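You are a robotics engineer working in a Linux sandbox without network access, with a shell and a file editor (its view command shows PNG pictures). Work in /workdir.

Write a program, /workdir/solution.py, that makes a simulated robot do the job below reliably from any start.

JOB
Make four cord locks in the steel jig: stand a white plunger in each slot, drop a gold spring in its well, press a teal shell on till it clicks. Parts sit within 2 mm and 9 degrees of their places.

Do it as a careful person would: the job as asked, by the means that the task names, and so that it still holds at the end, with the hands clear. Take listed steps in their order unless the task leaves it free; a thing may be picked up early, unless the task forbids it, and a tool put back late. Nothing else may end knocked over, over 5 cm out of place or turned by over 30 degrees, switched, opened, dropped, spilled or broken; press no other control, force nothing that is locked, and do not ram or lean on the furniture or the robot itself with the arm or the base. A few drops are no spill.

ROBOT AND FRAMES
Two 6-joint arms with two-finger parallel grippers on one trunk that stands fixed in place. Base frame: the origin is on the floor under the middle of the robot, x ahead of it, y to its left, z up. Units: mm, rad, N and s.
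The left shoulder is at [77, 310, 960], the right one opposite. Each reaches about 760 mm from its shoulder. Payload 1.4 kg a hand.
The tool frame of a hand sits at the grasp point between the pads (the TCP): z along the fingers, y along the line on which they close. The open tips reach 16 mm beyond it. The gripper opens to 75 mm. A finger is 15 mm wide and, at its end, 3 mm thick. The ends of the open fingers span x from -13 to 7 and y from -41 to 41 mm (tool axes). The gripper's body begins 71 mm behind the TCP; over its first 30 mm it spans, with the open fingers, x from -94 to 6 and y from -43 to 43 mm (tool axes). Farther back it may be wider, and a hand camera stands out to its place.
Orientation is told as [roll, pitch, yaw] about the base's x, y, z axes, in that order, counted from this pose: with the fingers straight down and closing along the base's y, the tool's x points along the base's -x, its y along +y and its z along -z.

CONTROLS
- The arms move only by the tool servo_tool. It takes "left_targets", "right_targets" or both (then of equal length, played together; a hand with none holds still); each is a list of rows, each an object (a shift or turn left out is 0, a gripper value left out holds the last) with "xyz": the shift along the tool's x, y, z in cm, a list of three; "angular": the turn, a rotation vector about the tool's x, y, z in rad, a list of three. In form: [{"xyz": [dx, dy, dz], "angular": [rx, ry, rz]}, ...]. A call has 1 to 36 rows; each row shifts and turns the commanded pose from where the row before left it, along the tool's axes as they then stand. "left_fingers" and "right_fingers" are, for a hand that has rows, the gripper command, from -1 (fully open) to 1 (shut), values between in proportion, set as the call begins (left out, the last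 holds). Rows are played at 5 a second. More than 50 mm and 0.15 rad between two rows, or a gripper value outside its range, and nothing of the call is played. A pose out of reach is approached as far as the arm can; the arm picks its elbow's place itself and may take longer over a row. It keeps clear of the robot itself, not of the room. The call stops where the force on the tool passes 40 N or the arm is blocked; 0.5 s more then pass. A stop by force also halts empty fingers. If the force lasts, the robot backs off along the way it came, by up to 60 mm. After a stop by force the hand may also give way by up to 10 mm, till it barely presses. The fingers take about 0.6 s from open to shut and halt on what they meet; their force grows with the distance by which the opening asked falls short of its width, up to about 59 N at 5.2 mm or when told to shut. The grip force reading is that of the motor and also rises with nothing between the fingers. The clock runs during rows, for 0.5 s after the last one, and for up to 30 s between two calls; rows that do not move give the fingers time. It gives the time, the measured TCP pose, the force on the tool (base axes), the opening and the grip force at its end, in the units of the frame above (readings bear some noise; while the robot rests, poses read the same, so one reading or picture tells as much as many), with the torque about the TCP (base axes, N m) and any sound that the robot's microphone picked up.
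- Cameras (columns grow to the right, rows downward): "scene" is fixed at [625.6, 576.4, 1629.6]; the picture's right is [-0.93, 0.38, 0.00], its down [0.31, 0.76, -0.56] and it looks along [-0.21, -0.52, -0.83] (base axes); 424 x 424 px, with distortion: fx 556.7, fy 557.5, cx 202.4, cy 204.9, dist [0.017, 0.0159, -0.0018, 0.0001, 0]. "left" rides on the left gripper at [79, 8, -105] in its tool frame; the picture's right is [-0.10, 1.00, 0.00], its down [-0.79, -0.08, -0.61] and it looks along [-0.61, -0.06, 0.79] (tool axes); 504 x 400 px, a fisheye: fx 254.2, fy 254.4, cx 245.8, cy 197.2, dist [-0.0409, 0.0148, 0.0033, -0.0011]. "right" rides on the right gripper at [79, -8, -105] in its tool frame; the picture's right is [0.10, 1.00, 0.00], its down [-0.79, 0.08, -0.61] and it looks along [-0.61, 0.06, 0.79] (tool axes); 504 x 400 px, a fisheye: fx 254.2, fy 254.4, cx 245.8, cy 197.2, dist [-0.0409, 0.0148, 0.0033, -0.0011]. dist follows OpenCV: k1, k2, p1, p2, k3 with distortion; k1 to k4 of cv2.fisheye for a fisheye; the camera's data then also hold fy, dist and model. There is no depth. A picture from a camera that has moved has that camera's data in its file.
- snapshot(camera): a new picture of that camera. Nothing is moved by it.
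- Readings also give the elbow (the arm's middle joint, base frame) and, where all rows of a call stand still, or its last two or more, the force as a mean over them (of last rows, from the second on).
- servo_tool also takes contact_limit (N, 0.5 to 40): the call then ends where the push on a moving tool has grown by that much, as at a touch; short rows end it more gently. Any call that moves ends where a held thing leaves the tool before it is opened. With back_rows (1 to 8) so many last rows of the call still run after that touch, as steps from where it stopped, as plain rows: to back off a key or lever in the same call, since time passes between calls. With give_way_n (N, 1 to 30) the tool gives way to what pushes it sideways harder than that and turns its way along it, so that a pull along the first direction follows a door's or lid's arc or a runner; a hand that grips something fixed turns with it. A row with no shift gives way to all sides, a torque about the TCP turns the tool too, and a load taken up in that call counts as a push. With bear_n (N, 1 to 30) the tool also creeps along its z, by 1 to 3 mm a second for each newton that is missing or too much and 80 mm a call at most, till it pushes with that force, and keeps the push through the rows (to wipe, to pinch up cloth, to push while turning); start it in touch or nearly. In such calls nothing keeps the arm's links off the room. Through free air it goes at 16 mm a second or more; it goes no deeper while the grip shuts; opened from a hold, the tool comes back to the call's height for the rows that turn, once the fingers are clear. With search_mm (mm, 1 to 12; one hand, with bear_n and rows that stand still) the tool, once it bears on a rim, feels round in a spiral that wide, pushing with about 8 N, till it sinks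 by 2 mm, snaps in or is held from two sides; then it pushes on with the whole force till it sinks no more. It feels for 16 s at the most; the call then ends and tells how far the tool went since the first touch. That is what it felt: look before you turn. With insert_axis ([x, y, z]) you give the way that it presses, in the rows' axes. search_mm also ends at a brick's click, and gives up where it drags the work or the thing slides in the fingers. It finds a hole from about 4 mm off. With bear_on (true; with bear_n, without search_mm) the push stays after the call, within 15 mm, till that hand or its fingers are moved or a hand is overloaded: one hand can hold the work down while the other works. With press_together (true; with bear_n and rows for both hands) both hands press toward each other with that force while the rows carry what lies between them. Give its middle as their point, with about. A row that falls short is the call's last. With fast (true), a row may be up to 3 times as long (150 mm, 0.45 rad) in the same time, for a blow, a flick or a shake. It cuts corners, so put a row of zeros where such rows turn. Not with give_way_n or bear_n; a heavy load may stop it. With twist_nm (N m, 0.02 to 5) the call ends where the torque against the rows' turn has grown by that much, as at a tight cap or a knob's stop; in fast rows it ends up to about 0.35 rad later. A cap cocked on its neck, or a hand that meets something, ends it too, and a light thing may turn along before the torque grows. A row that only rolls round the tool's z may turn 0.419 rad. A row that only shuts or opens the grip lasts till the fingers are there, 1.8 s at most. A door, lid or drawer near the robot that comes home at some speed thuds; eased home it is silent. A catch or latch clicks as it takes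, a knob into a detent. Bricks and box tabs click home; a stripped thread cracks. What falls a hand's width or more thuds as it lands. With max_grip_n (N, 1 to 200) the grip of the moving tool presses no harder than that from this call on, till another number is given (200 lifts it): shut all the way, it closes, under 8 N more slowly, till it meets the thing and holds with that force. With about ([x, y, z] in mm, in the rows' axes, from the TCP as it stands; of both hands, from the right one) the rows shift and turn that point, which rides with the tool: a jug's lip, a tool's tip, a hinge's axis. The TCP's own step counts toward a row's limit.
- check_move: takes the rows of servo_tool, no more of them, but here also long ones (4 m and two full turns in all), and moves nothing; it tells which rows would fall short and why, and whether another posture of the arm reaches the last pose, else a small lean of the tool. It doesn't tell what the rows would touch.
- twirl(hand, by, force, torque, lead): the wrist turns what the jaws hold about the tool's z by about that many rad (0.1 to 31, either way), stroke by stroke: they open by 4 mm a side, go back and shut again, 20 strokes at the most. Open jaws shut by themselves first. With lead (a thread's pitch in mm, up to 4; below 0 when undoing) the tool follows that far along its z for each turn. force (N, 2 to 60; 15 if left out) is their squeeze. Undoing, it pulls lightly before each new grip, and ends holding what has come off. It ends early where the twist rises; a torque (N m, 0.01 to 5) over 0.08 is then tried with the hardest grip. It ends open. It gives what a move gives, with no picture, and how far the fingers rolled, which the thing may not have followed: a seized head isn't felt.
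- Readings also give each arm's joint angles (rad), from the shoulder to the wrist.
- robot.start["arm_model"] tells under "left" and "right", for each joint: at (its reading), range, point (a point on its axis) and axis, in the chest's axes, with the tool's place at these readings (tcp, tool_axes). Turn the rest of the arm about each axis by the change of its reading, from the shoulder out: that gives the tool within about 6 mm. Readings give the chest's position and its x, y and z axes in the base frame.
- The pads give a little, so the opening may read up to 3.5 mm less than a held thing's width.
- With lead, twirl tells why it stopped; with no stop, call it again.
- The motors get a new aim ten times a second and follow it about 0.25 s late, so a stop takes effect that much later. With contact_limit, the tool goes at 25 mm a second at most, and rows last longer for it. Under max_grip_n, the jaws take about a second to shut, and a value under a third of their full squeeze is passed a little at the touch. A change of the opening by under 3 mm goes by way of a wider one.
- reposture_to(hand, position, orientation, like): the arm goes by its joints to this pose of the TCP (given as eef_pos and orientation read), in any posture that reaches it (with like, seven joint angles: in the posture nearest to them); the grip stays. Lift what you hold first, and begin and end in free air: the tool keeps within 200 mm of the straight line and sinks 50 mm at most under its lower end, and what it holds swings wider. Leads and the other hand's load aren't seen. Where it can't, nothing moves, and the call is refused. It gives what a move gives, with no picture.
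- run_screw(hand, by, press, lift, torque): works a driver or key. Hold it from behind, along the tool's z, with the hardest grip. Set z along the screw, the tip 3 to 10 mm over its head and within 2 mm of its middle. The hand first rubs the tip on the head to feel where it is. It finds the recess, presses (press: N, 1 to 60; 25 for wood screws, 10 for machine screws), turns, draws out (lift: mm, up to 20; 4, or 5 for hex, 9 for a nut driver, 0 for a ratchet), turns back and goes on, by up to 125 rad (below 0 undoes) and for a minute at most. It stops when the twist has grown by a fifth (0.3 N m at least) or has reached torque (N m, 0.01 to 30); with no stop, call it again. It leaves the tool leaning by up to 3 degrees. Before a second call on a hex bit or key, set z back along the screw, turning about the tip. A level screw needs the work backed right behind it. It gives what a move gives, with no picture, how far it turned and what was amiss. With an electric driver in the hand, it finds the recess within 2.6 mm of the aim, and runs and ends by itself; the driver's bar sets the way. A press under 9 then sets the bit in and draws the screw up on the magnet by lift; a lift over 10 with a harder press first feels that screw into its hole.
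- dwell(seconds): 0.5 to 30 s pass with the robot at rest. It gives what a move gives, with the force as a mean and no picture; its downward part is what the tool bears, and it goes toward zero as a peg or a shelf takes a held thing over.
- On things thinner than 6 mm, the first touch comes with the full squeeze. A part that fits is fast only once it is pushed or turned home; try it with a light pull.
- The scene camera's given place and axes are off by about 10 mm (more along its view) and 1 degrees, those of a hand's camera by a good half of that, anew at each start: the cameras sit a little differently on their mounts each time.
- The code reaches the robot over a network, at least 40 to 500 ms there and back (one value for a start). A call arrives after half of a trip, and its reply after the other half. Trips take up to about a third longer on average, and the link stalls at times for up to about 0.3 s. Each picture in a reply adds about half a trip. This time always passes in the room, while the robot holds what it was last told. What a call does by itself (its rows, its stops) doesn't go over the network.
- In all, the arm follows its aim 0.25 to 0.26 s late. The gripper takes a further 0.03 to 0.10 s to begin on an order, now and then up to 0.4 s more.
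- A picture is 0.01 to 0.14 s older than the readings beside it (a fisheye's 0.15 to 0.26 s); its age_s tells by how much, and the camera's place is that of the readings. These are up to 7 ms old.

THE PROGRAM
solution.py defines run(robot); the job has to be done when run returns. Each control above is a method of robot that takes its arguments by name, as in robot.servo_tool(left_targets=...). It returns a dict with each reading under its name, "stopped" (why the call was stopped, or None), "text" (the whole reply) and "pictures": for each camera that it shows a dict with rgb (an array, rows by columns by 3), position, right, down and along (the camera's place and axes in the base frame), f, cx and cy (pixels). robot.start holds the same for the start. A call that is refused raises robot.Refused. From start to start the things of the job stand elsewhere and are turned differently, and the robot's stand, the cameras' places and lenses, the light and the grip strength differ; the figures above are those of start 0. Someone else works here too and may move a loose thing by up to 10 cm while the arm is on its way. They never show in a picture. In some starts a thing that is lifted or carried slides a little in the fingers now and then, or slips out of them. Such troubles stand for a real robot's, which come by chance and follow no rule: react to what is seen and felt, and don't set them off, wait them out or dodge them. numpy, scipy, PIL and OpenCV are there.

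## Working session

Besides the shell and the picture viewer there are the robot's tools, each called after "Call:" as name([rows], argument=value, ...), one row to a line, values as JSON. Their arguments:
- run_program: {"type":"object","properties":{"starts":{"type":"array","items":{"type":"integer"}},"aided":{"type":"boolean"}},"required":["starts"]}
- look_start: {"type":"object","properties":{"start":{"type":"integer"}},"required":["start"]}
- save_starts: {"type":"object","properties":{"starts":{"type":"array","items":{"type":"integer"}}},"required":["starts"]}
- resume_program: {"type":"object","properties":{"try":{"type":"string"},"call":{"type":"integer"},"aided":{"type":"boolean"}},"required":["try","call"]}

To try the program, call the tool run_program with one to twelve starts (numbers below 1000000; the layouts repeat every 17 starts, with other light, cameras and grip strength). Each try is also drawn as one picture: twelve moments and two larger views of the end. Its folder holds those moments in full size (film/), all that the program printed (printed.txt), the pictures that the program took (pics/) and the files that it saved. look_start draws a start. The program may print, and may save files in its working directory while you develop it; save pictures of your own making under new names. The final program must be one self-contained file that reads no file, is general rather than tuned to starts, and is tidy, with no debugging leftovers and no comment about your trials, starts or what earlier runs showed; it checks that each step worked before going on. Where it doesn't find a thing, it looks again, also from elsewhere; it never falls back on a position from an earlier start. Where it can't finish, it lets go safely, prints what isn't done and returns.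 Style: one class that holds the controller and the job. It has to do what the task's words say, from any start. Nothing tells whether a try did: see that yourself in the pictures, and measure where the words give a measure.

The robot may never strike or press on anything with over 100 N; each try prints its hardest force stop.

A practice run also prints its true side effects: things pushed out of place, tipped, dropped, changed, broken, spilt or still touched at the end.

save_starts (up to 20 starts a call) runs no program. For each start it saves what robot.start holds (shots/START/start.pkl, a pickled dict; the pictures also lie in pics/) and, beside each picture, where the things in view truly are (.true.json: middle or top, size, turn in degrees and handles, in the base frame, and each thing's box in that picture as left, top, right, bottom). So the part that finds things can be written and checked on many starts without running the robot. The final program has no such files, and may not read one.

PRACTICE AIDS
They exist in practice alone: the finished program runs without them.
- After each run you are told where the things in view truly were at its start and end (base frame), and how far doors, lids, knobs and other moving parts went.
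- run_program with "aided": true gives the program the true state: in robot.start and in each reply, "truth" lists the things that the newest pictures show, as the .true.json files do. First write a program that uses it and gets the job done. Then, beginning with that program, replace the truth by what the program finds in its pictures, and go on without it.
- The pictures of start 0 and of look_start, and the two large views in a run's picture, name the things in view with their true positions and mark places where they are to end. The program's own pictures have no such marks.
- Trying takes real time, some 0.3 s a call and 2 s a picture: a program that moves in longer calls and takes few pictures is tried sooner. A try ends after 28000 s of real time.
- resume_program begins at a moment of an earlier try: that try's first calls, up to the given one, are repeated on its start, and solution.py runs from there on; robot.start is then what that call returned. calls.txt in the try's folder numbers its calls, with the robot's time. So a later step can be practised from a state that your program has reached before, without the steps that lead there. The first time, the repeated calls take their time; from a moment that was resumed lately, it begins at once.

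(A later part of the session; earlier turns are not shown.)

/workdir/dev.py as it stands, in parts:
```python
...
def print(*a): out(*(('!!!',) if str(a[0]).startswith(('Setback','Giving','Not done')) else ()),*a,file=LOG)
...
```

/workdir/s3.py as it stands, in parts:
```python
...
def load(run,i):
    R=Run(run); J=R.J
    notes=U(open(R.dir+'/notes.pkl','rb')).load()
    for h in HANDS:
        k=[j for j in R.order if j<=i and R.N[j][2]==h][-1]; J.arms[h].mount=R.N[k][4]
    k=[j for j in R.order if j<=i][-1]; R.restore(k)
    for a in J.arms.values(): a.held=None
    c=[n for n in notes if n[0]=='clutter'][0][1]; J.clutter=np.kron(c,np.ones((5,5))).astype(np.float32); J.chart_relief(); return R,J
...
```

```bash
cd /workdir; cat src/a_head.py src/b_core.py
```

```text
"""Assemble four cord locks in the steel jig, guided by the hand cameras.

Lengths are in mm and angles in rad. A pose is a pair (position, 3x3 axes). "Read" poses are what
the motors report; "true" poses are the filter's estimate of where the hand really is.
"""
from contextlib import suppress
from functools import cache, partial
from itertools import permutations, product
from types import SimpleNamespace

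import cv2
import numpy as np
from scipy import ndimage
from scipy.spatial import Delaunay
from scipy.spatial.transform import Rotation

HANDS = ("left", "right")
SIDE = {"left": 1.0, "right": -1.0}
JOINTS = [0, 1, 3, 4, 5, 6]
UP = np.array([0.0, 0.0, 1.0])
BOX = np.array([[-0.5, -0.5, 0.0], [0.5, 0.5, 1.0]])  # corners of a unit box that stands on the origin
FINGERS_DOWN = np.diag([-1.0, 1.0, -1.0])
MAX_OPENING = 75.0
TIP = 16.0  # how far the fingertips reach beyond the TCP
GRIP = np.array([1.0, 0.0, 13.0])  # the point between the fingertips by which a part is held
TRAVEL = 128.0  # height of the TCP over the table between fixtures
TILT = SimpleNamespace(least=-0.58, easy=0.17, most=0.93)  # beyond these ends the gripper meets the table
TILTS = (TILT.least, -0.35, -0.15, 0.0, TILT.easy, 0.26, 0.35, 0.44, 0.53, 0.61, 0.68, 0.76, 0.84)  # tilting lengthens the reach
TRUNK = SimpleNamespace(low=160.0, high=135.0, step=100.0)  # the least x of the gripper, under and over a step in height
ELBOW = SimpleNamespace(least=0.55, travel=0.8, good=1.05)  # a nearly straight arm is unsteady
TABLE_GUESS = 740.0  # only the starting value of the filter

# Length, width, height, and the places of the slots or pockets.
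POCKETS = [(x, y) for x in (-30.0, 30.0) for y in (-24.0, 24.0)]
FIXTURES = {
    "jig": (188.0, 44.0, 20.6, [(x, 0.0) for x in (-69.0, -23.0, 23.0, 69.0)]),
    "plunger": (110.0, 84.0, 18.0, POCKETS),
    "spring": (140.0, 30.0, 18.0, [(x, 0.0) for x in (-54.0, -18.0, 18.0, 54.0)]),
    "shell": (110.0, 84.0, 18.0, POCKETS),
}

# Length, width and height of a part, and the depth of its pocket.
PARTS = {"plunger": (26.0, 6.0, 19.0, 6.0), "spring": (4.0, 4.0, 16.0, 6.0), "shell": (35.0, 11.0, 24.0, 7.0)}
SEATED = {"plunger": -5.5, "spring": 2.4, "shell": 0.2}  # height of a fitted part's foot over the jig's top
ENTRY = {"plunger": 0.0, "spring": 13.5, "shell": 18.4}  # the same height where it begins to go on
RELEASE = {"plunger": -5.5, "spring": 10.0, "shell": 0.2}  # and where it is let go
GRIP_HEIGHT = {"plunger": 14.0, "spring": 13.5, "shell": 18.0}  # where a part is held, over its foot
# By how much the fingers open wider than a part and are set off its middle: as a rule, then where space is tight.
LEEWAYS = ((11.0, 0.0), (11.0, 4.5), (11.0, -4.5), (4.0, 0.0), (4.0, 4.5), (4.0, -4.5))
REGRIP = 1.5  # the cost of setting a part down and gripping it anew
# Aims at a slot, ahead of the hand and to its side, in the order in which they are tried.
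PECKS = ((0, 0), (0, 0), (1.5, 0), (0, 1), (0, -1), (-1.5, 0), (3, 0), (-3, 0), (0, 2), (0, -2), (4.5, 0), (-4.5, 0))

# How square a part's outline is, the radius of its rim, and its dark openings: for each the way that
# it faces, its middle, and two steps from there to the lighter material around it.
SHAPES = {
    "plunger": (4.5, 0.7, [((0, y, 0), (x, 3 * y, 3.4), (4.6, 0, 0), (0, 0, 4.6)) for x in (-7.3, 7.3) for y in (-1, 1)]
                + [((0, 0, 1), (0, 0, 9.0), (4.5, 0, 0), (7, 0, 0))]),
    "spring": (6.0, 0.5, []),
    "shell": (2.6, 4.0, [((0, y, 0), (x, 5 * y, 0), (5.2, 0, 0), (0, 0, 5.2)) for x in (-7.3, 7.3) for y in (-1, 1)]
              + [((0, y, 0), (0, 5 * y, z), (2.5, 0, 0), (3.5, 0, 0)) for z in (-5.5, -7.5) for y in (-1, 1)]
              + [((0, 0, -1), (x, 0, -11), (0, 4.8, 0), (4, 4.8, 0)) for x in (-6, 0, 6)]),
}
EDGE_TRUST = {"plunger": 0.9, "spring": 0.15, "shell": 0.4}  # how much a loose part's outline counts beside its colour
LIKENESS = {"plunger": 1.2, "spring": 0.3, "shell": 0.8}  # the score from which pictures show a part
SEEN = {"spring": 0.2, "shell": 0.8}  # the same for one picture of a fitted part; a plunger is checked by its depth
PATIENCE = 12  # steps that are spent on one part

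FLIPS = np.outer([0, np.pi], np.eye(6)[5])  # a trial pose as it is, and with head and foot exchanged
CHART = 900  # the charts of the table reach this far ahead and to either side
CLUTTER = 80.0  # the greatest height that is allowed for other things on the table

# Places (x, y, z) and headings from which the left hand looks over the table; the right one mirrors them.
LOOKOUTS = ((300, 280, 900, 0.2), (400, 200, 880, 0.0), (330, 60, 880, -0.5), (260, 60, 900, 0.3))
MORE_LOOKOUTS = ((470, 200, 900, -0.5), (480, 290, 900, 0.0), (470, 80, 900, 0.3), (400, 340, 900, -0.8),
                 (350, 180, 900, 0.8), (280, 180, 900, -0.8), (420, 0, 900, -0.9), (450, 160, 950, 0.0))
SLOT = (28.5, 8.5)  # mouth of a slot in the jig
SIGHT = 480.0  # farthest distance at which a fixture is measured

# A fixture's top edges, foot edges and slot edges: their weights, and by how many pixels blur and
# glare may shift them outward, all alike and side by side.
EDGE_WEIGHT = (1.0, 0.1, 0.5)
EDGE_BIAS = ((0.4, 0.15), (0.5, 0.5), (0.5, 0.4))

# Filter state: for each arm its camera mount, joint offsets, sag and a local remainder;
# then x, y and yaw of each fixture, and the table's height.
ARM_SPREAD = np.r_[[2.0] * 3, [0.008] * 3, [0.03] * 6, [0.01] * 4, [0.8] * 3, [0.004] * 3]
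ARM_STATE = {"left": np.arange(0, 22), "right": np.arange(22, 44)}
FIXTURE_STATE = {name: np.arange(44 + 3 * i, 47 + 3 * i) for i, name in enumerate(FIXTURES)}
TABLE_STATE = 56


def turn(vector):
    """Rotation matrix of a rotation vector."""
    return cv2.Rodrigues(np.asarray(vector, float))[0]


def turn_of(matrix):
    """Rotation vector of a rotation matrix."""
    return Rotation.from_matrix(matrix).as_rotvec()


def tool_axes(heading, tilt=0.0):
    """Fingers down, the camera looking toward heading, the tips swung that way by tilt."""
    return turn(heading * UP) @ turn([0.0, -tilt, 0.0]) @ FINGERS_DOWN


def grip_pose(point, heading, tilt):
    """The tool's pose that has its gripping point here."""
    axes = tool_axes(heading, tilt)
    return point - axes @ GRIP, axes


def raised(pose, height):
    return pose[0] + height * UP, pose[1]


def unit(vectors):
    return vectors / (np.linalg.norm(vectors, axis=-1, keepdims=True) + 1e-12)


def compose(frame, pose):
    """A pose that is told in a frame, in that frame's own surroundings."""
    return frame[0] + frame[1] @ pose[0], frame[1] @ pose[1]


def relative(pose, frame):
    """A pose told in another pose's frame."""
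    return frame[1].T @ (pose[0] - frame[0]), frame[1].T @ pose[1]


def distance(pose, other):
    """How far apart two poses are, with a turn counted at a lever of 200 mm."""
    return np.linalg.norm(pose[0] - other[0]) + 200 * np.linalg.norm(turn_of(pose[1] @ other[1].T))


def outline(length, width, step=4.0):
    """Points on a level rectangle about the origin, with their tangents and outward normals."""
    points, tangents, normals = [], [], []
    for axis, half, offset in ((0, length / 2, width / 2), (1, width / 2, length / 2)):
        for sign in (-1.0, 1.0):
            tangent, normal = np.eye(3)[axis], sign * np.eye(3)[1 - axis]
            for along in np.linspace(2 - half, half - 2, max(2, int(2 * half / step))):
                points.append(along * tangent + offset * normal)
                tangents.append(tangent)
                normals.append(normal)
    return np.array(points), np.array(tangents), np.array(normals)


@cache
def part_shape(name, count=20):
    """A part as a flat ring with tangents, widened by a ball and by a thickness, and the points of its openings."""
    (length, width, height, _), (squareness, rounding, openings) = PARTS[name], SHAPES[name]
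    angles = np.linspace(0, 2 * np.pi, 2000)
    curve = np.c_[np.cos(angles), 0 * angles, np.sin(angles)]
    curve = np.sign(curve) * np.abs(curve) ** (2 / squareness) * (np.array([length, width, height]) / 2 - rounding)
    way = np.cumsum(np.linalg.norm(np.diff(curve, axis=0), axis=1))
    index = np.searchsorted(way, (np.arange(count) + 0.5) * way[-1] / count)
    marks = [(facing, middle, *np.add(middle, steps), *np.subtract(middle, steps)) for facing, middle, *steps in openings]
    return (curve[index], unit(curve[index + 1] - curve[index]), rounding, np.array([0, width / 2 - rounding, 0]),
            np.reshape(marks, (-1, 6, 3)))


def extent(name, direction):
    """How far a part reaches from its middle in a direction that is told in its own axes."""
    ring, _, rounding, flat, _ = part_shape(name)
    return (ring @ direction).max() + abs(flat @ direction) + rounding


def heading_of(vector):
    return np.arctan2(vector[1], vector[0])


def trial_pose(trial):
    """The pose of a trial, which holds a part's middle, then its yaw, lean and spin."""
    return trial[:3], Rotation.from_euler("ZXY", trial[3:]).as_matrix()


def finger_thickness(z):
    """Thickness of a finger's front face at the tool's z."""
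    return np.interp(z, [-55.0, -13.0, TIP], [24.4, 6.5, 1.3])


def finger_back(z):
    """The tool's x of a finger's sloping back at the tool's z; its front is at 7."""
    return np.interp(z, [-71.0, TIP], [-94.0, -6.0])


@cache
def gripper_shape(opening):
    """Points on the fingers, the gripper's body and its camera, with a margin that grows outward."""
    fingers = [(x, sign * (opening / 2 + y), z) for z in np.r_[TIP:-14:-3, -20:-72:-10]
               for x in np.linspace(finger_back(z), 7, 7) for y in (0, finger_thickness(z) + 0.7) for sign in (-1, 1)]
    body = product(np.linspace(-98, 8, 8), np.linspace(-46, 46, 11), (-51, -71, -105))
    camera = [(x, y, z) for x, z in ((30, -105), (50, -105), (66, -92), (79, -92), (90, -105), (92, -118))
              for y in np.linspace(-24, 24, 7)]
    return np.array([*fingers, *body, *camera]) * [1.04, 1.04, 1.0]


def sample(image, pixels):
    """Bilinear samples of an image at an array of (column, row) pairs."""
    flat = np.asarray(pixels, np.float32).reshape(-1, pixels.shape[-2], 2)
    values = cv2.remap(image, flat[..., 0], flat[..., 1], cv2.INTER_LINEAR, borderMode=cv2.BORDER_REPLICATE)
    return values.reshape(pixels.shape[:-1] + image.shape[2:])


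def edge_field(image, blur):
    """Doubled direction of the colour edges as two channels; weak edges count less."""
    smooth = cv2.GaussianBlur(image, (0, 0), blur)
    gx, gy = (cv2.Sobel(smooth, cv2.CV_32F, dx, 1 - dx) / 8 for dx in (1, 0))
    xx, yy, xy = (gx * gx).sum(-1), (gy * gy).sum(-1), (gx * gy).sum(-1)
    return np.stack([xx - yy, 2 * xy], -1) / (xx + yy + 30.0)[..., None]


def part_colour(name, colours, plate):
    """Which of these colours may be the named part's, seen against a plate of that colour."""
    red, green, blue = np.moveaxis(colours * (plate.mean() + 20) / (plate + 20), -1, 0)
    if name == "shell":
        return (green > 1.3 * red + 10) & (blue > red + 8) & (green > 0.8 * blue)
    if name == "spring":
        return (green > 1.25 * blue + 8) & (red > 0.9 * green) & (green > 0.68 * red)
    return (np.minimum(red, blue) > plate.mean() + 20) & (blue > 0.7 * red)


class Setback(Exception):
    """A step that did not work out."""
    steps = 1


class Impasse(Setback):
    """A setback that is unlikely to pass by trying again."""
    steps = 4


class CordLockJob:
    def __init__(self, robot):
        self.robot = robot
        self.reading = robot.start
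        self.arms = {hand: self.build_arm(hand) for hand in HANDS}
        self.state = np.zeros(TABLE_STATE + 1)
        self.state[TABLE_STATE] = TABLE_GUESS
        self.spread = np.diag(np.r_[ARM_SPREAD, ARM_SPREAD, np.ones(12), 6.0] ** 2)
        self.found, self.overviews = set(), []
        self.clutter = self.relief = None
        self.stages = [0] * 4
        self.stock = {name: [0, 1, 2, 3] for name in PARTS}
        self.stray = None  # about where a part is that is in no pocket, slot or hand
        self.setbacks, self.random = 0, np.random.default_rng(0)

    # ---------------------------------------------------------------- kinematics

    def build_arm(self, hand):
        start = self.robot.start
        model, chest = start["arm_model"][hand], np.array(start["chest position"])
        arm = SimpleNamespace(
            at=np.array(model["at"])[JOINTS], limits=np.array(model["range"])[JOINTS],
            points=np.array(model["point"])[JOINTS] + chest, axes=unit(np.array(model["axis"])[JOINTS]),
            tool=(np.array(model["tcp"]) + chest, Rotation.from_matrix(np.array(model["tool_axes"]).T).as_matrix()))
        (tcp, axes), joint_axes, arm.upright = self.chain(arm, np.array([0, 0, 1, 1, 1, 0]) * np.pi / 2)
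        arm.limits[2, 0] = ELBOW.least
        arm.signs = np.sign([joint_axes[0, 2], joint_axes[4, 0], joint_axes[5, 2]])
        arm.wrist = axes.T @ (np.r_[arm.upright[5, :2], arm.upright[4, 2]] - tcp)
        arm.held = arm.last_view = None
        arm.command = position, axes = self.read_pose(hand)
        picture = start["pictures"][hand]
        camera_axes = Rotation.from_matrix(np.array([picture[key] for key in ("right", "down", "along")]).T)
        arm.mount = axes.T @ (picture["position"] - position), axes.T @ camera_axes.as_matrix()
        return arm

    @staticmethod
    def chain(arm, angles):
        """The tool's pose at these joint angles, with each joint's axis and a point on it."""
        axes, shift, joint_axes, points = np.eye(3), np.zeros(3), [], []
        for axis, point, change in zip(arm.axes, arm.points, angles - arm.at):
            joint_axes.append(axes @ axis)
            points.append(axes @ point + shift)
            step = turn(axis * change)
            shift, axes = shift + axes @ (point - step @ point), axes @ step
        return (axes @ arm.tool[0] + shift, axes @ arm.tool[1]), np.array(joint_axes), np.array(points)

    def solve(self, hand, pose):
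        """Joint angles for a pose, and the margin (rad) to the nearest limit; below 0 if out of reach."""
        arm = self.arms[hand]
        base, shoulder, elbow, wrist, knuckle = arm.upright[:5]
        centre = pose[0] + pose[1] @ arm.wrist - base
        azimuth = np.arctan2(centre[1], centre[0])
        pitch, roll, spin = Rotation.from_matrix(turn(-azimuth * UP) @ pose[1] @ FINGERS_DOWN).as_euler("YXZ")
        drop, forearm = wrist[2] - knuckle[2], wrist - elbow
        out = np.hypot(*centre[:2]) - (shoulder[0] - base[0]) + drop * np.sin(pitch)
        up = centre[2] + base[2] - shoulder[2] + drop * np.cos(pitch)
        upper, lower = elbow[2] - shoulder[2], np.linalg.norm(forearm)
        cosine = (out ** 2 + up ** 2 - upper ** 2 - lower ** 2) / (2 * upper * lower)
        bend = np.arccos(np.clip(cosine, -1, 1))
        lean = np.arctan2(out, up) - np.arctan2(lower * np.sin(bend), upper + lower * np.cos(bend))
        fold = bend + np.arctan2(forearm[2], forearm[0])
        angles = np.array([azimuth * arm.signs[0], lean, fold, np.pi + pitch - lean - fold,
                           np.pi / 2 + roll * arm.signs[1], spin * arm.signs[2]])
        return angles, np.min(np.r_[angles - arm.limits[:, 0], arm.limits[:, 1] - angles]) - 0.03 - max(0.0, cosine - 1)

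    def read_pose(self, hand):
        axes = Rotation.from_euler("xyz", self.reading[hand + "_orientation"]).as_matrix() @ FINGERS_DOWN
        return np.array(self.reading[hand + "_eef_pos"], float), axes

    def posture(self, hand, read):
        """Joint angles of a read pose, and the weight's leverage on the four joints that sag."""
        angles = self.solve(hand, read)[0]
        (tcp, axes), joint_axes, points = self.chain(self.arms[hand], angles)
        weights = ((points[2], 1.5, 2), (points[3], 1.0, 3), (tcp + axes @ [-44.0, 0.0, -120.0], 1.0, 6))
        levers = [sum(mass * (centre - points[j]) for centre, mass, link in weights if link > j) for j in range(1, 5)]
        return angles, (np.cross(levers, -UP) * joint_axes[1:5]).sum(1) / 100

    def tool_at(self, hand, posture, state):
        """True pose of the tool in a posture, for one value of the filter's state."""
        errors = state[ARM_STATE[hand]]
        angles = posture[0] + errors[6:12] + np.r_[0, errors[12:16] * posture[1], 0]
        position, axes = compose(self.chain(self.arms[hand], angles)[0], (errors[:3], turn(errors[3:6])))
        return position + errors[16:19], turn(errors[19:22]) @ axes

    def camera_at(self, hand, posture, state):
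        return compose(self.tool_at(hand, posture, state), self.arms[hand].mount)

    def true_pose(self, hand, read=None):
        return self.tool_at(hand, self.posture(hand, read or self.read_pose(hand)), self.state)

    def read_for(self, hand, true):
        """What the motors will read when the tool truly has this pose."""
        read = true
        for _ in range(4):
            position, axes = self.true_pose(hand, read)
            model_position, model_axes = self.chain(self.arms[hand], self.solve(hand, read)[0])[0]
            read = model_position + true[0] - position, true[1] @ axes.T @ model_axes
        return read

    # ---------------------------------------------------------------- fixtures

    def fixture_pose(self, name, state=None):
        """Middle of a fixture's top face, and its axes."""
        state = self.state if state is None else state
        x, y, yaw = state[FIXTURE_STATE[name]]
        return np.array([x, y, state[TABLE_STATE] + FIXTURES[name][2]]), turn(yaw * UP)

    def seat(self, name, index, height=0.0):
        """The point this high over the mouth of a slot or pocket."""
        centre, axes = self.fixture_pose(name)
        return centre + axes @ np.r_[FIXTURES[name][3][index], height]

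    def loosen(self, name, shift, angle):
        """Allow for a fixture having been nudged."""
        index = FIXTURE_STATE[name]
        self.spread[index, index] += np.array([shift, shift, angle]) ** 2
```

```bash
cd /workdir; cat src/f_motion.py src/h_steps.py
```

```text
    # ---------------------------------------------------------------- motion

    def play(self, hand, poses, opening=None, rest=1, **options):
        """Lead a hand through read poses, then let it rest."""
        arm, rows = self.arms[hand], []
        for before, after in zip([arm.command] + poses, poses):
            shift, axes = relative(after, before)
            rows.append({"xyz": (shift / 10).tolist(), "angular": turn_of(axes).tolist()})
        options[hand + "_targets"] = rows + [{"xyz": [0.0, 0.0, 0.0]}] * rest
        if opening is not None:
            options[hand + "_fingers"] = float(np.clip(1 - 2 * opening / MAX_OPENING, -1, 1))
        self.reading = self.robot.servo_tool(**options)
        arm.command = poses[-1] if poses else arm.command
        if self.reading["stopped"] or distance(arm.command, self.read_pose(hand)) > 35:
            arm.command = self.read_pose(hand)
        if arm.held and opening is None and self.reading[hand + "_opening"] < 1.0:
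            self.stray, arm.held = self.foot(hand), None
            raise Setback(f"a part slipped out of the {hand} hand")
        if self.reading["stopped"] and poses:
            raise Setback(f"the {hand} arm was stopped: {self.reading['stopped']}")

    def route(self, hand, goal, step=40.0):
        """Read poses from the last command to a goal: straight if near, else by the joints; a long way ends slowly."""
        arm, start = self.arms[hand], self.arms[hand].command
        first, last = self.solve(hand, start)[0], self.solve(hand, goal)[0]
        swing, shift = turn_of(start[1].T @ goal[1]), goal[0] - start[0]
        parts = np.linspace(0, 1, 2 + int(distance(start, goal) / min(step / 6, 2.5)))
        poses = [(start[0] + shift * part, start[1] @ turn(swing * part)) for part in parts]
        if np.abs(last - first).max() > 0.3 and (np.linalg.norm(shift[:2]) > 30 or np.linalg.norm(swing) > 0.3):
            for k in range(1, len(parts) - 1):
                position, axes = self.chain(arm, first + (last - first) * parts[k])[0]
                poses[k] = np.r_[position[:2], poses[k][0][2]], axes
        bends = np.abs(np.diff([self.solve(hand, pose)[0] for pose in poses], axis=0)).max(1)
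        effort = np.cumsum([max(np.linalg.norm(a[0] - b[0]) / step, np.linalg.norm(turn_of(a[1].T @ b[1])) / 0.11, bend / 0.13)
                            for a, b, bend in zip(poses, poses[1:], bends)])
        marks = np.linspace(0, effort[-1], int(effort[-1]) + 2)[1:]
        if distance(start, goal) > 25 and step > 10:
            marks = np.r_[marks[:-1], effort[-1] - np.array([0.4, 0.12, 0.0]) * marks[0]]
        return [poses[1 + min(np.searchsorted(effort, mark), len(effort) - 1)] for mark in marks]

    def go(self, hand, true, step=40.0, rest=2, **options):
        """Move to a true pose."""
        goal = self.read_for(hand, true)
        if self.solve(hand, goal)[1] < -0.03:
            raise Setback(f"a pose is out of the {hand} arm's reach")
        poses = self.route(hand, goal, step)
        while len(poses) > 32:
            self.play(hand, poses[:24], rest=0)
            poses = poses[24:]
        self.play(hand, poses, rest=rest, **options)

    def shift(self, hand, vector, step=5.0, **options):
        """Shift a hand's command along a straight line."""
        position, axes = self.arms[hand].command
        count = int(np.linalg.norm(vector) / step) + 1
        self.play(hand, [(position + vector * k / count, axes) for k in range(1, count + 1)], **options)

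    def steer(self, hand, true, gain=1.0, step=5.0):
        """Shift the command by what the tool lacks of a true pose."""
        if self.push(hand) > 12:
            raise Setback(f"something is in the {hand} hand's way")
        arm, goal = self.arms[hand], self.read_for(hand, true)
        position = arm.command[0] + gain * (goal[0] - self.read_pose(hand)[0])
        self.play(hand, self.route(hand, (position, goal[1]), step), rest=0)

    def miss(self, hand, true):
        """How far the tool is from a true pose; its height counts little."""
        return np.linalg.norm((true[0] - self.true_pose(hand)[0]) * [1, 1, 0.3])

    def align(self, hand, target, tolerance, observe):
        """Bring the tool to a pose that moves with what is observed, against the joints' friction."""
        for _ in range(3):
            for _ in range(6):
                if self.miss(hand, target()) > tolerance:
                    self.steer(hand, target(), gain=0.7)
            observe()
            if self.miss(hand, target()) < tolerance + 0.25:
                return
        if self.miss(hand, target()) > 3.0:
            raise Setback(f"the {hand} hand does not get to its place")

    def watch(self, hand, name):
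        """Look at a fixture from close by."""
        for _ in range(2):
            if name in self.look(hand, name).matched:
                return
        raise Setback(f"the {name} fixture is not where it was")

    def overhead(self, hand, true):
        """The pose at travelling height over a true pose, drawn in as far as the reach requires."""
        position = np.r_[true[0][:2], self.state[TABLE_STATE] + TRAVEL]
        inward = unit((self.arms[hand].upright[0] - position) * [1, 1, 0])
        for _ in range(30):
            angles, margin = self.solve(hand, self.read_for(hand, (position, true[1])))
            if angles[2] > ELBOW.travel and margin > -0.02:
                break
            position = position + 3 * inward
        return position, true[1]

    def rise(self, hand):
        """Leave a fixture upward."""
        if self.true_pose(hand)[0][2] < self.state[TABLE_STATE] + TRAVEL - 15:
            self.shift(hand, 25 * UP, step=13.0, rest=0)
            self.go(hand, self.overhead(hand, self.true_pose(hand)), rest=0)

    def park(self, hand):
        home = np.array([260.0, 460.0 * SIDE[hand], 980.0]), tool_axes(0.0)
        if distance(home, self.true_pose(hand)) > 80:
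            self.rise(hand)
            self.go(hand, home, rest=0)

    def make_room(self, hand):
        for other in HANDS:
            if other != hand:
                self.park(other)

    # ---------------------------------------------------------------- steps

    def survey(self):
        """Place the cameras relative to the fingers, and find all fixtures from several places."""
        starts = {hand: self.make_view(hand, self.robot.start["pictures"][hand]) for hand in HANDS}
        for hand in HANDS:
            self.make_room(hand)
            views = [starts[hand]]
            for x, y, z, heading in LOOKOUTS:
                self.go(hand, (np.array([x, y * SIDE[hand], z]), tool_axes(heading * SIDE[hand], TILT.easy)), opening=12.0)
                views.append(self.snap(hand))
            if not self.calibrate_fingers(views[:2]) and not self.calibrate_fingers(views[2:]):
                raise Setback(f"the {hand} camera does not show the fingers")
            for view in views:
                self.mask_gripper(view)
                self.overviews.append(self.measure(view))
        for hand in HANDS[::-1]:
            self.seek(hand, set(FIXTURES))
        if missing := set(FIXTURES) - self.found:
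            raise Setback(f"fixtures not found: {', '.join(sorted(missing))}")
        self.chart_clutter()

    def seek(self, hand, names):
        """Look over the table from further places, until these fixtures are found."""
        for x, y, z, heading in MORE_LOOKOUTS:
            if names <= self.found:
                return
            self.make_room(hand)
            self.go(hand, (np.array([x, y * SIDE[hand], z]), tool_axes(heading * SIDE[hand], 0.26)))
            self.overviews.append(self.look(hand))

    def travel(self, hand, true, opening=None):
        """Bring a hand over a pose, with the other one out of the way."""
        self.make_room(hand)
        self.rise(hand)
        self.go(hand, self.overhead(hand, true), opening=opening)

    def arrive(self, hand, name, target, opening=None):
        """Travel to over a pose at a fixture; find the fixture anew if it is not there any more."""
        for _ in range(2):
            self.travel(hand, target(), opening)
            if name in self.look(hand, name).matched:
                return
            self.play(hand, [], rest=5)
            if name in (view := self.look(hand, name)).matched:
                return
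            self.found.discard(name)
            if not self.discover(view, name):
                self.seek(hand, {name})
            self.found.add(name)
        raise Setback(f"the {name} fixture is not where it was")

    def follow(self, hand, part):
        """Look at a loose part, and correct its place."""
        sight = self.evidence(self.look(hand), part.name, part.trial[:3])
        score, trial = self.refine([sight], part.name, part.trial[None], [3.0, 3.0, 0.0, 0.0, 0.0, 0.0])
        if score < 0.6 * LIKENESS[part.name]:
            raise Setback(f"the {part.name} is not where it was")
        part.trial = trial

    def pick(self, part, grip):
        """Take a part out of its pocket, or from where it has come to rest."""
        hand, name, loose = grip.hand, part.name, part.pocket is None
        observe = partial(self.look, hand) if loose else partial(self.watch, hand, name)

        def target(over=0.0):
            return raised(compose(self.pose_of(part), grip.pose), over)

        if loose:
            self.travel(hand, target(), grip.opening)
            self.follow(hand, part)
            self.go(hand, target(28.0))
            self.follow(hand, part)
        else:
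            self.arrive(hand, name, target, grip.opening)
            self.go(hand, target(20.0))
            observe()
        self.steer(hand, target(11.0))
        self.steer(hand, target(3.0 * grip.low))
        self.align(hand, lambda: target(3.0 * grip.low), 0.7, observe)
        if grip.low:
            self.touch_down(hand)
        self.play(hand, [], opening=grip.span + 2.5)
        self.play(hand, [], opening=0.0, rest=3)
        self.loosen(name, 0.5, 0.005)
        observe()
        position, axes = self.true_pose(hand)
        self.stray = self.pose_of(part)[0]
        if not loose:
            self.stock[name].remove(part.pocket)
        if not max(1.0, grip.span - 3.5) < self.reading[hand + "_opening"] < grip.span + 1.5:
            raise Setback(f"the fingers closed to {self.reading[hand + '_opening']} mm on a {name}")
        tilt = np.arctan2(-axes[2, 0], -axes[2, 2])
        own = tool_axes(0.0, tilt).T @ tool_axes(0.0, grip.tilt) @ grip.hold[1]
        foot = axes.T @ (self.stray - position) * [1, 0, 1] - (PARTS[name][2] / 2 - 0.3) * own[:, 2]
        self.stray, self.arms[hand].held = None, SimpleNamespace(name=name, grip=grip, tilt=tilt, pose=(foot, own))
        self.shift(hand, 15 * UP)
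        self.loosen(name, 0.7, 0.007)
        self.look(hand, None if loose else name)

    def foot(self, hand):
        """Where the held part's foot is."""
        return compose(self.true_pose(hand), self.arms[hand].held.pose)[0]

    def let_go(self, hand):
        """Open the fingers a little, and draw them off upward."""
        if self.arms[hand].held:
            self.stray, self.arms[hand].held = self.foot(hand), None
        self.play(hand, [], opening=self.reading[hand + "_opening"] + 9, rest=3)
        self.shift(hand, 22 * UP)

    def set_down(self, hand, pose):
        """Set the held part on the table."""
        self.travel(hand, pose)
        self.look(hand)
        self.go(hand, raised(pose, 25.0))
        self.steer(hand, raised(pose, 6.0))
        self.touch_down(hand)
        self.let_go(hand)

    def fit_part(self, hand, slot, angle):
        """Bring the held part to a slot of the jig, and fit it there."""
        held = self.arms[hand].held
        name, start = held.name, ENTRY[held.name]

        def target(height, offset=(0.0, 0.0)):
            heading = self.yaw("jig") + angle
            axes = tool_axes(heading, held.tilt)
            return self.seat("jig", slot, height) + turn(heading * UP) @ np.r_[offset, 0] - axes @ held.pose[0], axes

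        def sunk():
            return self.foot(hand)[2] - self.seat("jig", slot)[2]

        self.arrive(hand, "jig", lambda: target(start))
        self.go(hand, target(start + 20))
        self.watch(hand, "jig")
        self.steer(hand, target(start + 10))
        for offset in PECKS:
            self.steer(hand, target(start + 3, offset))
            self.align(hand, partial(target, start + 3, offset), 0.45, partial(self.watch, hand, "jig"))
            done = getattr(self, "fit_" + name)(hand, sunk)
            self.loosen("jig", 0.2, 0.002)
            if done:
                break
            self.shift(hand, (start + 7 - sunk() + self.lead(hand)) * UP)
            self.watch(hand, "jig")
        else:
            raise Setback(f"a {name} does not go in at slot {slot + 1}")
        self.let_go(hand)
        if name in SEEN:
            seated = self.standing_trial(name, "jig", slot, SEATED[name])
            sight = self.evidence(self.look(hand, "jig"), name, seated[:3])
            if self.refine([sight], name, seated[None], [0.8, 0.8, 0.4, 0.03, 0.08, 0.03])[0] < SEEN[name]:
                raise Setback(f"no {name} is seen at slot {slot + 1}")
        self.stray = None
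        self.stages[slot] += 1

    def tamp(self, slot):
        """With the fingertips, press home a shell that has fallen onto its plunger; true at a click."""
        self.chart_relief()
        ways = product(HANDS, (False, True), [tilt for tilt in TILTS if tilt >= TILT.easy])
        _, angle, hand, tilt = min((cost + tilt, angle, hand, tilt) for hand, endwise, tilt in ways
                                   for cost, angle in [self.stance("shell", hand, endwise, tilt, slot)])

        def target(over):
            axes = tool_axes(self.yaw("jig") + angle, tilt)
            return self.seat("jig", slot, PARTS["shell"][2] + over) - axes @ [6.0, 0.0, TIP], axes

        self.arrive(hand, "jig", partial(target, 0.0), opening=2.0)
        self.go(hand, target(25.0))
        self.watch(hand, "jig")
        self.steer(hand, target(8.0))
        self.align(hand, partial(target, 8.0), 0.6, partial(self.watch, hand, "jig"))
        clicked = self.press(hand, 26.0, 18.0)
        self.shift(hand, (10 + self.lead(hand)) * UP)
        self.loosen("jig", 0.5, 0.005)
        return clicked

    def lead(self, hand):
        """How far the command lies under the tool."""
        return (self.read_pose(hand)[0] - self.arms[hand].command[0])[2]

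    def push(self, hand):
        return self.reading[hand + "_contact_force"][2]

    def press(self, hand, way, force):
        """Lower the command by this way at most, until the tool pushes with this force; true at a click."""
        while way > 0 and self.push(hand) < force and self.lead(hand) < force + 2:
            self.shift(hand, -min(way, 2.0) * UP, rest=0)
            way -= 2.0
            if self.reading.get("heard"):
                return True
        return False

    def wiggle(self, hand, sink, radius):
        """Lower the command along a narrow helix."""
        position, axes = self.arms[hand].command
        parts = np.arange(1, 9) / 8
        circle = np.c_[np.cos(4 * np.pi * parts), np.sin(4 * np.pi * parts), 0 * parts] * radius * (parts < 1)[:, None]
        self.play(hand, [(position + offset - sink * part * UP, axes) for part, offset in zip(parts, circle)])

    def relax(self, hand):
        """Take the push off the tool."""
        self.shift(hand, max(0.0, self.lead(hand) - 1.5) * UP)

    def touch_down(self, hand):
        """Lower the tool until it, or what it holds, rests lightly on what lies under it."""
        self.press(hand, 18.0, 4.0)
        if self.push(hand) < 4.0 and self.lead(hand) < 6.0:
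            raise Setback(f"the {hand} hand feels nothing under it")
        self.relax(hand)

    def fit_plunger(self, hand, sunk):
        """Lower a plunger into its slot until it stands on the bottom."""
        self.press(hand, 16.0, 5.0)
        for radius in (1.2, 2.2):
            if sunk() > SEATED["plunger"] + 1.2:
                self.wiggle(hand, 0.5, radius)
                self.press(hand, 8.0, 6.0)
        self.relax(hand)
        self.watch(hand, "jig")
        return sunk() < SEATED["plunger"] + 2.5

    def fit_spring(self, hand, sunk):
        """Lower a spring into the plunger's well, from where it drops the rest of the way."""
        depth = RELEASE["spring"]
        self.press(hand, sunk() - depth + 4.0 - self.lead(hand), 4.0)
        if sunk() > depth:
            self.wiggle(hand, 1.0, 1.5)
            self.press(hand, sunk() - depth + 4.0 - self.lead(hand), 4.0)
        self.watch(hand, "jig")
        return sunk() < depth

    def fit_shell(self, hand, sunk):
        """Slide a shell over plunger and spring, and press until it clicks."""
        clicked = self.press(hand, 30.0, 8.0) or sunk() < 7.0 and self.press(hand, 14.0, 20.0)
        self.relax(hand)
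        return clicked

    # ---------------------------------------------------------------- stray parts

    def outlook(self, hand, place, side):
        """The cost and the pose for looking at a place, this far round from the arm's own direction."""
        heading = heading_of(place - self.arms[hand].upright[0]) + side
        over, ways = np.r_[place[:2], self.state[TABLE_STATE] + 100], []
        for back, tilt in product((15, 60, 110, -25), (TILT.easy, 0.35, 0.53)):
            pose = over - back * turn(heading * UP)[:, 0], tool_axes(heading, tilt)
            ways.append((self.strain(hand, pose, MAX_OPENING) + abs(back - 15) / 100 + tilt, pose))
        return min(ways, key=lambda way: way[0])

    def inspect(self, name, slots, place, radius):
        """Look at a place from several sides; the score and the trial of the likeliest part there."""
        self.chart_relief()
        ways = {hand: [self.outlook(hand, place, side) for side in (-1.5, -0.5, 0.5, 1.5)] for hand in HANDS}
        hand, views = min(HANDS, key=lambda hand: sum(min(cost, 3.0) for cost, _ in ways[hand])), []
        for cost, pose in ways[hand]:
            if cost < 3.0:
                self.make_room(hand)
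                self.rise(hand)
                self.go(hand, pose, opening=70.0)
                views.append(self.look(hand))
        if len(views) < 2:
            return 0.0, None
        sights = [self.evidence(view, name, place) for view in views]
        seeds = [trial[:3] for _, _, trial in self.homes(name, slots) if np.linalg.norm((trial[:3] - place)[:2]) < radius]
        return self.locate(sights, name, seeds + self.candidates(sights, name, place, radius))

    def find(self, name, slots):
        """The trial of the stray part; it is sought where it was last, then farther and farther from there."""
        ring = [self.stray + 150 * turn(sixth * np.pi / 3 * UP)[:, 0] for sixth in range(6)]
        for place in [self.stray, *ring, *(self.fixture_pose(fixture)[0] for fixture in FIXTURES)]:
            score, trial = self.inspect(name, slots, place, 100.0)
            if score > 0.8 * LIKENESS[name] and np.linalg.norm((trial[:3] - place)[:2]) > 40:
                score, trial = self.inspect(name, slots, trial[:3], 20.0)
            if score > LIKENESS[name] or score > 0.6 * LIKENESS[name] and self.home_of(name, slots, trial):
                self.stray = trial[:3]
                return trial
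        self.stray = None
        raise Setback(f"a {name} is lost")

    def home_of(self, name, slots, trial):
        """The fixture and the pocket or slot in which a found part stands, if any."""
        for fixture, index, home in self.homes(name, slots):
            offset, axes = relative(trial_pose(trial), trial_pose(home))
            if name == "spring":  # too little of it shows over a plunger to tell how it stands
                upright = fixture == "jig" or abs(axes[2, 2]) > 0.9
            else:
                upright = (abs(axes[2, 2]) if fixture == "jig" else axes[2, 2]) > 0.9 and abs(axes[0, 0]) > 0.93
            if upright and np.linalg.norm(offset[:2]) < 3 + PARTS[name][1] / 4 and abs(offset[2]) < 6.0:
                return fixture, index
        return None

    def adopt(self, name, fixture, index):
        """Book the stray part in its pocket or slot; false for a shell that does not go home there."""
        if fixture != "jig":
            self.stock[name].append(index)
        elif name != "shell" or self.tamp(index):
            self.stages[index] += 1
        else:
            return False
        self.stray = None
        return True

    def free_hands(self):
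        """After a setback, set aside what a hand still holds, and draw the hands off."""
        for hand, arm in self.arms.items():
            if arm.held:
                self.rise(hand)
                self.chart_relief()
                pose = self.detour(arm.held.name, [arm.held.grip], lambda pose: 0.0)[2]
                if pose is None:
                    self.press(hand, TRAVEL + 20, 4.0)
                    self.let_go(hand)
                else:
                    self.set_down(hand, pose)
            elif self.true_pose(hand)[0][2] < self.state[TABLE_STATE] + TRAVEL / 2:
                self.let_go(hand)

    # ---------------------------------------------------------------- the job

    def advance(self, name, slots):
        """Fit one more part of a kind, or bring it a step nearer to that."""
        parts = [SimpleNamespace(name=name, pocket=pocket) for pocket in self.stock[name]]
        if self.stray is not None:
            trial = self.find(name, slots)
            if (home := self.home_of(name, slots, trial)) and self.adopt(name, *home):
                return
            parts.insert(0, SimpleNamespace(name=name, pocket=None, trial=self.settle(name, trial)))
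        part, grip, slot, goal = self.plan(parts, slots)
        self.pick(part, grip)
        if slot is None:
            self.set_down(grip.hand, goal)
        else:
            self.fit_part(grip.hand, slot, goal)

    def complete(self, stage, name):
        """Fit a part of this kind at every slot that is ready for it."""
        steps = 0
        while (slots := [slot for slot in range(4) if self.stages[slot] == stage]) and (
                self.stock[name] or self.stray is not None or any(arm.held for arm in self.arms.values())):
            try:
                if self.setbacks:
                    self.free_hands()
                self.advance(name, slots)
            except Setback as setback:
                print(f"Setback: {setback}.")
                self.setbacks += 1
                steps += setback.steps
            else:
                steps += 1
            if self.stages.count(stage) < len(slots):
                steps = self.setbacks = 0
            elif steps >= PATIENCE:
                self.free_hands()
                if self.stray is None and self.stock[name]:
                    self.stock[name].pop()
                self.stray, steps = None, 0

    def run(self):
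        try:
            self.survey()
            for stage, name in enumerate(PARTS):
                self.complete(stage, name)
        except (Setback, self.robot.Refused) as setback:
            print(f"Giving up: {setback}.")
        for step in (self.free_hands, *(partial(self.park, hand) for hand in HANDS)):
            with suppress(Setback, self.robot.Refused):
                step()
        for slot, stage in enumerate(self.stages):
            if stage < len(PARTS):
                print(f"Not done: slot {slot + 1} lacks its {', '.join(list(PARTS)[stage:])}.")
        if min(self.stages) == len(PARTS):
            print("All four cord locks are made.")


def run(robot):
    CordLockJob(robot).run()
```

```bash
cd /workdir; cat > s15.py <<'E'
import pickle,glob,numpy as np
R=[]
for f in sorted(glob.glob('runs/020_start*/res.pkl')):
    R+=pickle.load(open(f,'rb'))
print(len(R))
for grp,ks in (('near',(0,1,4,5)),('far',(2,3))):
    for v in 'ABCDEF':
        L=[r for r in R if r[1]==v and r[0] in ks]
        e=[];c=[];e0=[]
        for k,var,n,tr in L:
            # interpolate lateral error at z=0
            z=tr[:,2]; i=np.argmax(z<0) if (z<0).any() else len(z)-1
            if i==0: p=tr[0]
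            else:
                w=z[i-1]/(z[i-1]-z[i]+1e-9); w=np.clip(w,0,1); p=tr[i-1]+(tr[i]-tr[i-1])*w
            e.append(np.linalg.norm(p[:2])); c.append(n); e0.append(np.linalg.norm(tr[0,:2]))
        e=np.array(e)
        print(grp,v,len(L),'err med %.2f p90 %.2f max %.2f | start med %.2f | calls %.1f'%(np.median(e),np.percentile(e,90),e.max(),np.median(e0),np.mean(c)))
E
python3 s15.py; cat src/d_filter.py
```

```text
0
    # ---------------------------------------------------------------- filter

    def drift(self, view):
        """Forget the part of the arm's error that holds only near the last look."""
        arm, index = self.arms[view.hand], ARM_STATE[view.hand][16:]
        way = distance(view.read, arm.last_view.read) if arm.last_view else np.inf
        keep = 0.9 * np.exp(-way / 80)
        load = max(1.0, abs(self.push(view.hand)) / 4)
        self.state[index] *= keep
        self.spread[index] *= keep
        self.spread[:, index] *= keep
        self.spread[index, index] += (load ** 2 - keep ** 2) * ARM_SPREAD[16:] ** 2
        view.followed = arm.last_view.matched or arm.last_view.followed if way < 110 else set()
        arm.last_view = view

    def camera_on(self, view, name, state):
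        """The camera's pose in a fixture's frame."""
        return relative(self.camera_at(view.hand, view.posture, state), self.fixture_pose(name, state))

    def standing(self, name):
        """The parts that stand in a fixture: their kinds, and their lower and upper corners in its frame."""
        if name == "jig":
            items = [(kind, slot, SEATED[kind]) for slot in range(4) for kind in list(PARTS)[:self.stages[slot]]]
        else:
            items = [(name, pocket, -PARTS[name][3]) for pocket in self.stock[name]]
        return [(kind, np.r_[FIXTURES[name][3][index], foot] + BOX * np.add(PARTS[kind][:3], [3, 3, 0]))
                for kind, index, foot in items]

    def visible_edges(self, view, name, camera):
        """The points on a fixture's edges that the camera can see; the outer ones stand against the table."""
        length, width, height, seats = FIXTURES[name]
        points, tangents, normals = outline(length, width)
        face = view.focal[0] * height * ((camera[0] - points) * normals).sum(1) / ((camera[0] - points) ** 2).sum(1)
        thin = (face > 0.3) & (face < 5) & (name != "jig")
        top, foot = ~thin, thin | (face >= 5)
        parts = [(points[top], tangents[top], normals[top]), (points[foot] - height * UP, tangents[foot], normals[foot])]
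        if name == "jig":
            points, tangents, normals = outline(*SLOT, step=2.0)
            for rim in (points + np.r_[seat, 0] for seat in seats):
                near = (unit(camera[0] - rim) * normals).sum(1) > 0.3
                parts.append((rim[near], tangents[near], normals[near]))
        edges = [np.concatenate([part[k] for part in parts]) for k in range(3)]
        kind = np.concatenate([np.full(len(part[0]), min(k, 2)) for k, part in enumerate(parts)])
        outer = kind == 1
        outer[:top.sum()] = face[top] < 5
        sides = np.c_[edges[2][:, :2] > 0, edges[2][:, :2] < 0]
        biases = np.hstack([np.c_[kind == k, sides * (kind == k)[:, None]] * np.repeat(EDGE_BIAS[k], [1, 4]) for k in range(3)])
        sight = camera[0] - edges[0]
        away = np.linalg.norm(sight, axis=1)
        shown = self.is_free(view.free, self.project(view, camera, edges[0])) & (away < SIGHT)
        for _, corners in self.standing(name):
            enter, leave = np.sort((corners[:, None] - edges[0]) / (sight + 1e-9), 0)
            shown &= np.maximum(enter.max(1), 0) > leave.min(1)
        return SimpleNamespace(model=[part[shown] for part in edges], kind=kind[shown], outer=outer[shown],
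                               nearness=np.minimum(1, 200 / away[shown]) ** 2, biases=biases[shown],
                               size=np.maximum(1, 200 / away[shown]).sum())

    def fit(self, view, name, guess=None):
        """How well a fixture's edges match a picture, and the filter's state and spread that follow from them."""
        index = np.r_[ARM_STATE[view.hand], FIXTURE_STATE[name], TABLE_STATE]
        state = self.state.copy()
        if guess is not None:
            state[index[-4:]] = guess

        def twist(value):
            position, axes = relative(self.camera_on(view, name, value), base)
            return np.r_[position, turn_of(axes)]

        def misses(value):
            camera = base[0] + base[1] @ value[:3], base[1] @ turn(value[3:6])
            return ((self.project(view, camera, edges.model[0]) - marks) * across).sum(1) + biases @ value[6:]

        for reach in (7, 5, 3, 2, 3):
            base = self.camera_on(view, name, state)
            edges = self.visible_edges(view, name, base)
            weight, biases = np.array(EDGE_WEIGHT)[edges.kind] * edges.nearness, edges.biases
            if len(weight) < 16 or edges.size < 30 and name not in view.followed:
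                return 0.0, None
            marks, across, strength = self.find_edges(view, base, edges.model, reach)
            value = np.zeros(6 + biases.shape[1])
            one, lift = np.eye(len(value)), np.zeros((len(value), len(state)))
            lift[:6, index] = np.stack([twist(state + 1e-4 * h) for h in np.eye(len(state))[index]], 1) / 1e-4
            expected, spread = lift @ (self.state - state), lift @ self.spread @ lift.T
            spread[6:, 6:] = one[6:, 6:]
            for scale in (reach / 2, reach / 4, reach / 6):
                miss = misses(value)
                slopes = np.c_[np.stack([misses(value + h) - miss for h in 1e-4 * one[:6]], 1) / 1e-4, biases]
                weighted = slopes.T * weight * np.minimum(strength / 8, 1) ** 2 / (1 + (miss / scale) ** 2) ** 2 / 0.6 ** 2
                information = weighted @ slopes
                pull = np.linalg.solve(one + information @ spread, weighted @ (slopes @ (value - expected) - miss))
                value = expected + spread @ pull
            state = self.state + self.spread @ lift.T @ pull
        hits = (np.abs(misses(value)) < np.where(edges.kind == 1, 2.6, 1.5)) & (strength > np.where(edges.outer, 5.0, 2.5))
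        counts = edges.nearness * [np.where(edges.outer, 1.0, np.where(hits, 0.7, 0.2)), np.where(edges.kind == 1, 0.3, 1.0)]
        ends, credit = edges.model[2][:, 0] != 0, 2.0 * (name in view.followed)
        match = np.min([((counts * hits) @ side + credit) / (counts @ side + credit + 0.3) for side in (ends, ~ends)], 0).max()
        surprise = np.sqrt(pull @ spread @ pull)
        view.seen.setdefault(name, []).append((match, surprise)); view.raw = edges, misses(value), strength, surprise
        gain = self.spread @ lift.T
        after = self.spread - gain @ np.linalg.solve(one + information @ spread, information) @ gain.T
        return match - 0.1 * max(0.0, surprise - 4), (state, (after + after.T) / 2)

    def accept(self, fit, needed):
        if fit[0] >= needed:
            self.state, self.spread = fit[1]
        return fit[0] >= needed
numpy/_core/fromnumeric.py:3860: RuntimeWarning: Mean of empty slice.
  return _methods._mean(a, axis=axis, dtype=dtype,
numpy/_core/_methods.py:144: RuntimeWarning: invalid value encountered in scalar divide
  ret = ret.dtype.type(ret / rcount)
Traceback (most recent call last):
  File "/workdir/s15.py", line 18, in <module>
    print(grp,v,len(L),'err med %.2f p90 %.2f max %.2f | start med %.2f | calls %.1f'%(np.median(e),np.percentile(e,90),e.max(),np.median(e0),np.mean(c)))
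                                                                                                    ~~~~~~~~~~~~~^^^^^^
IndexError: index -1 is out of bounds for axis 0 with size 0
```

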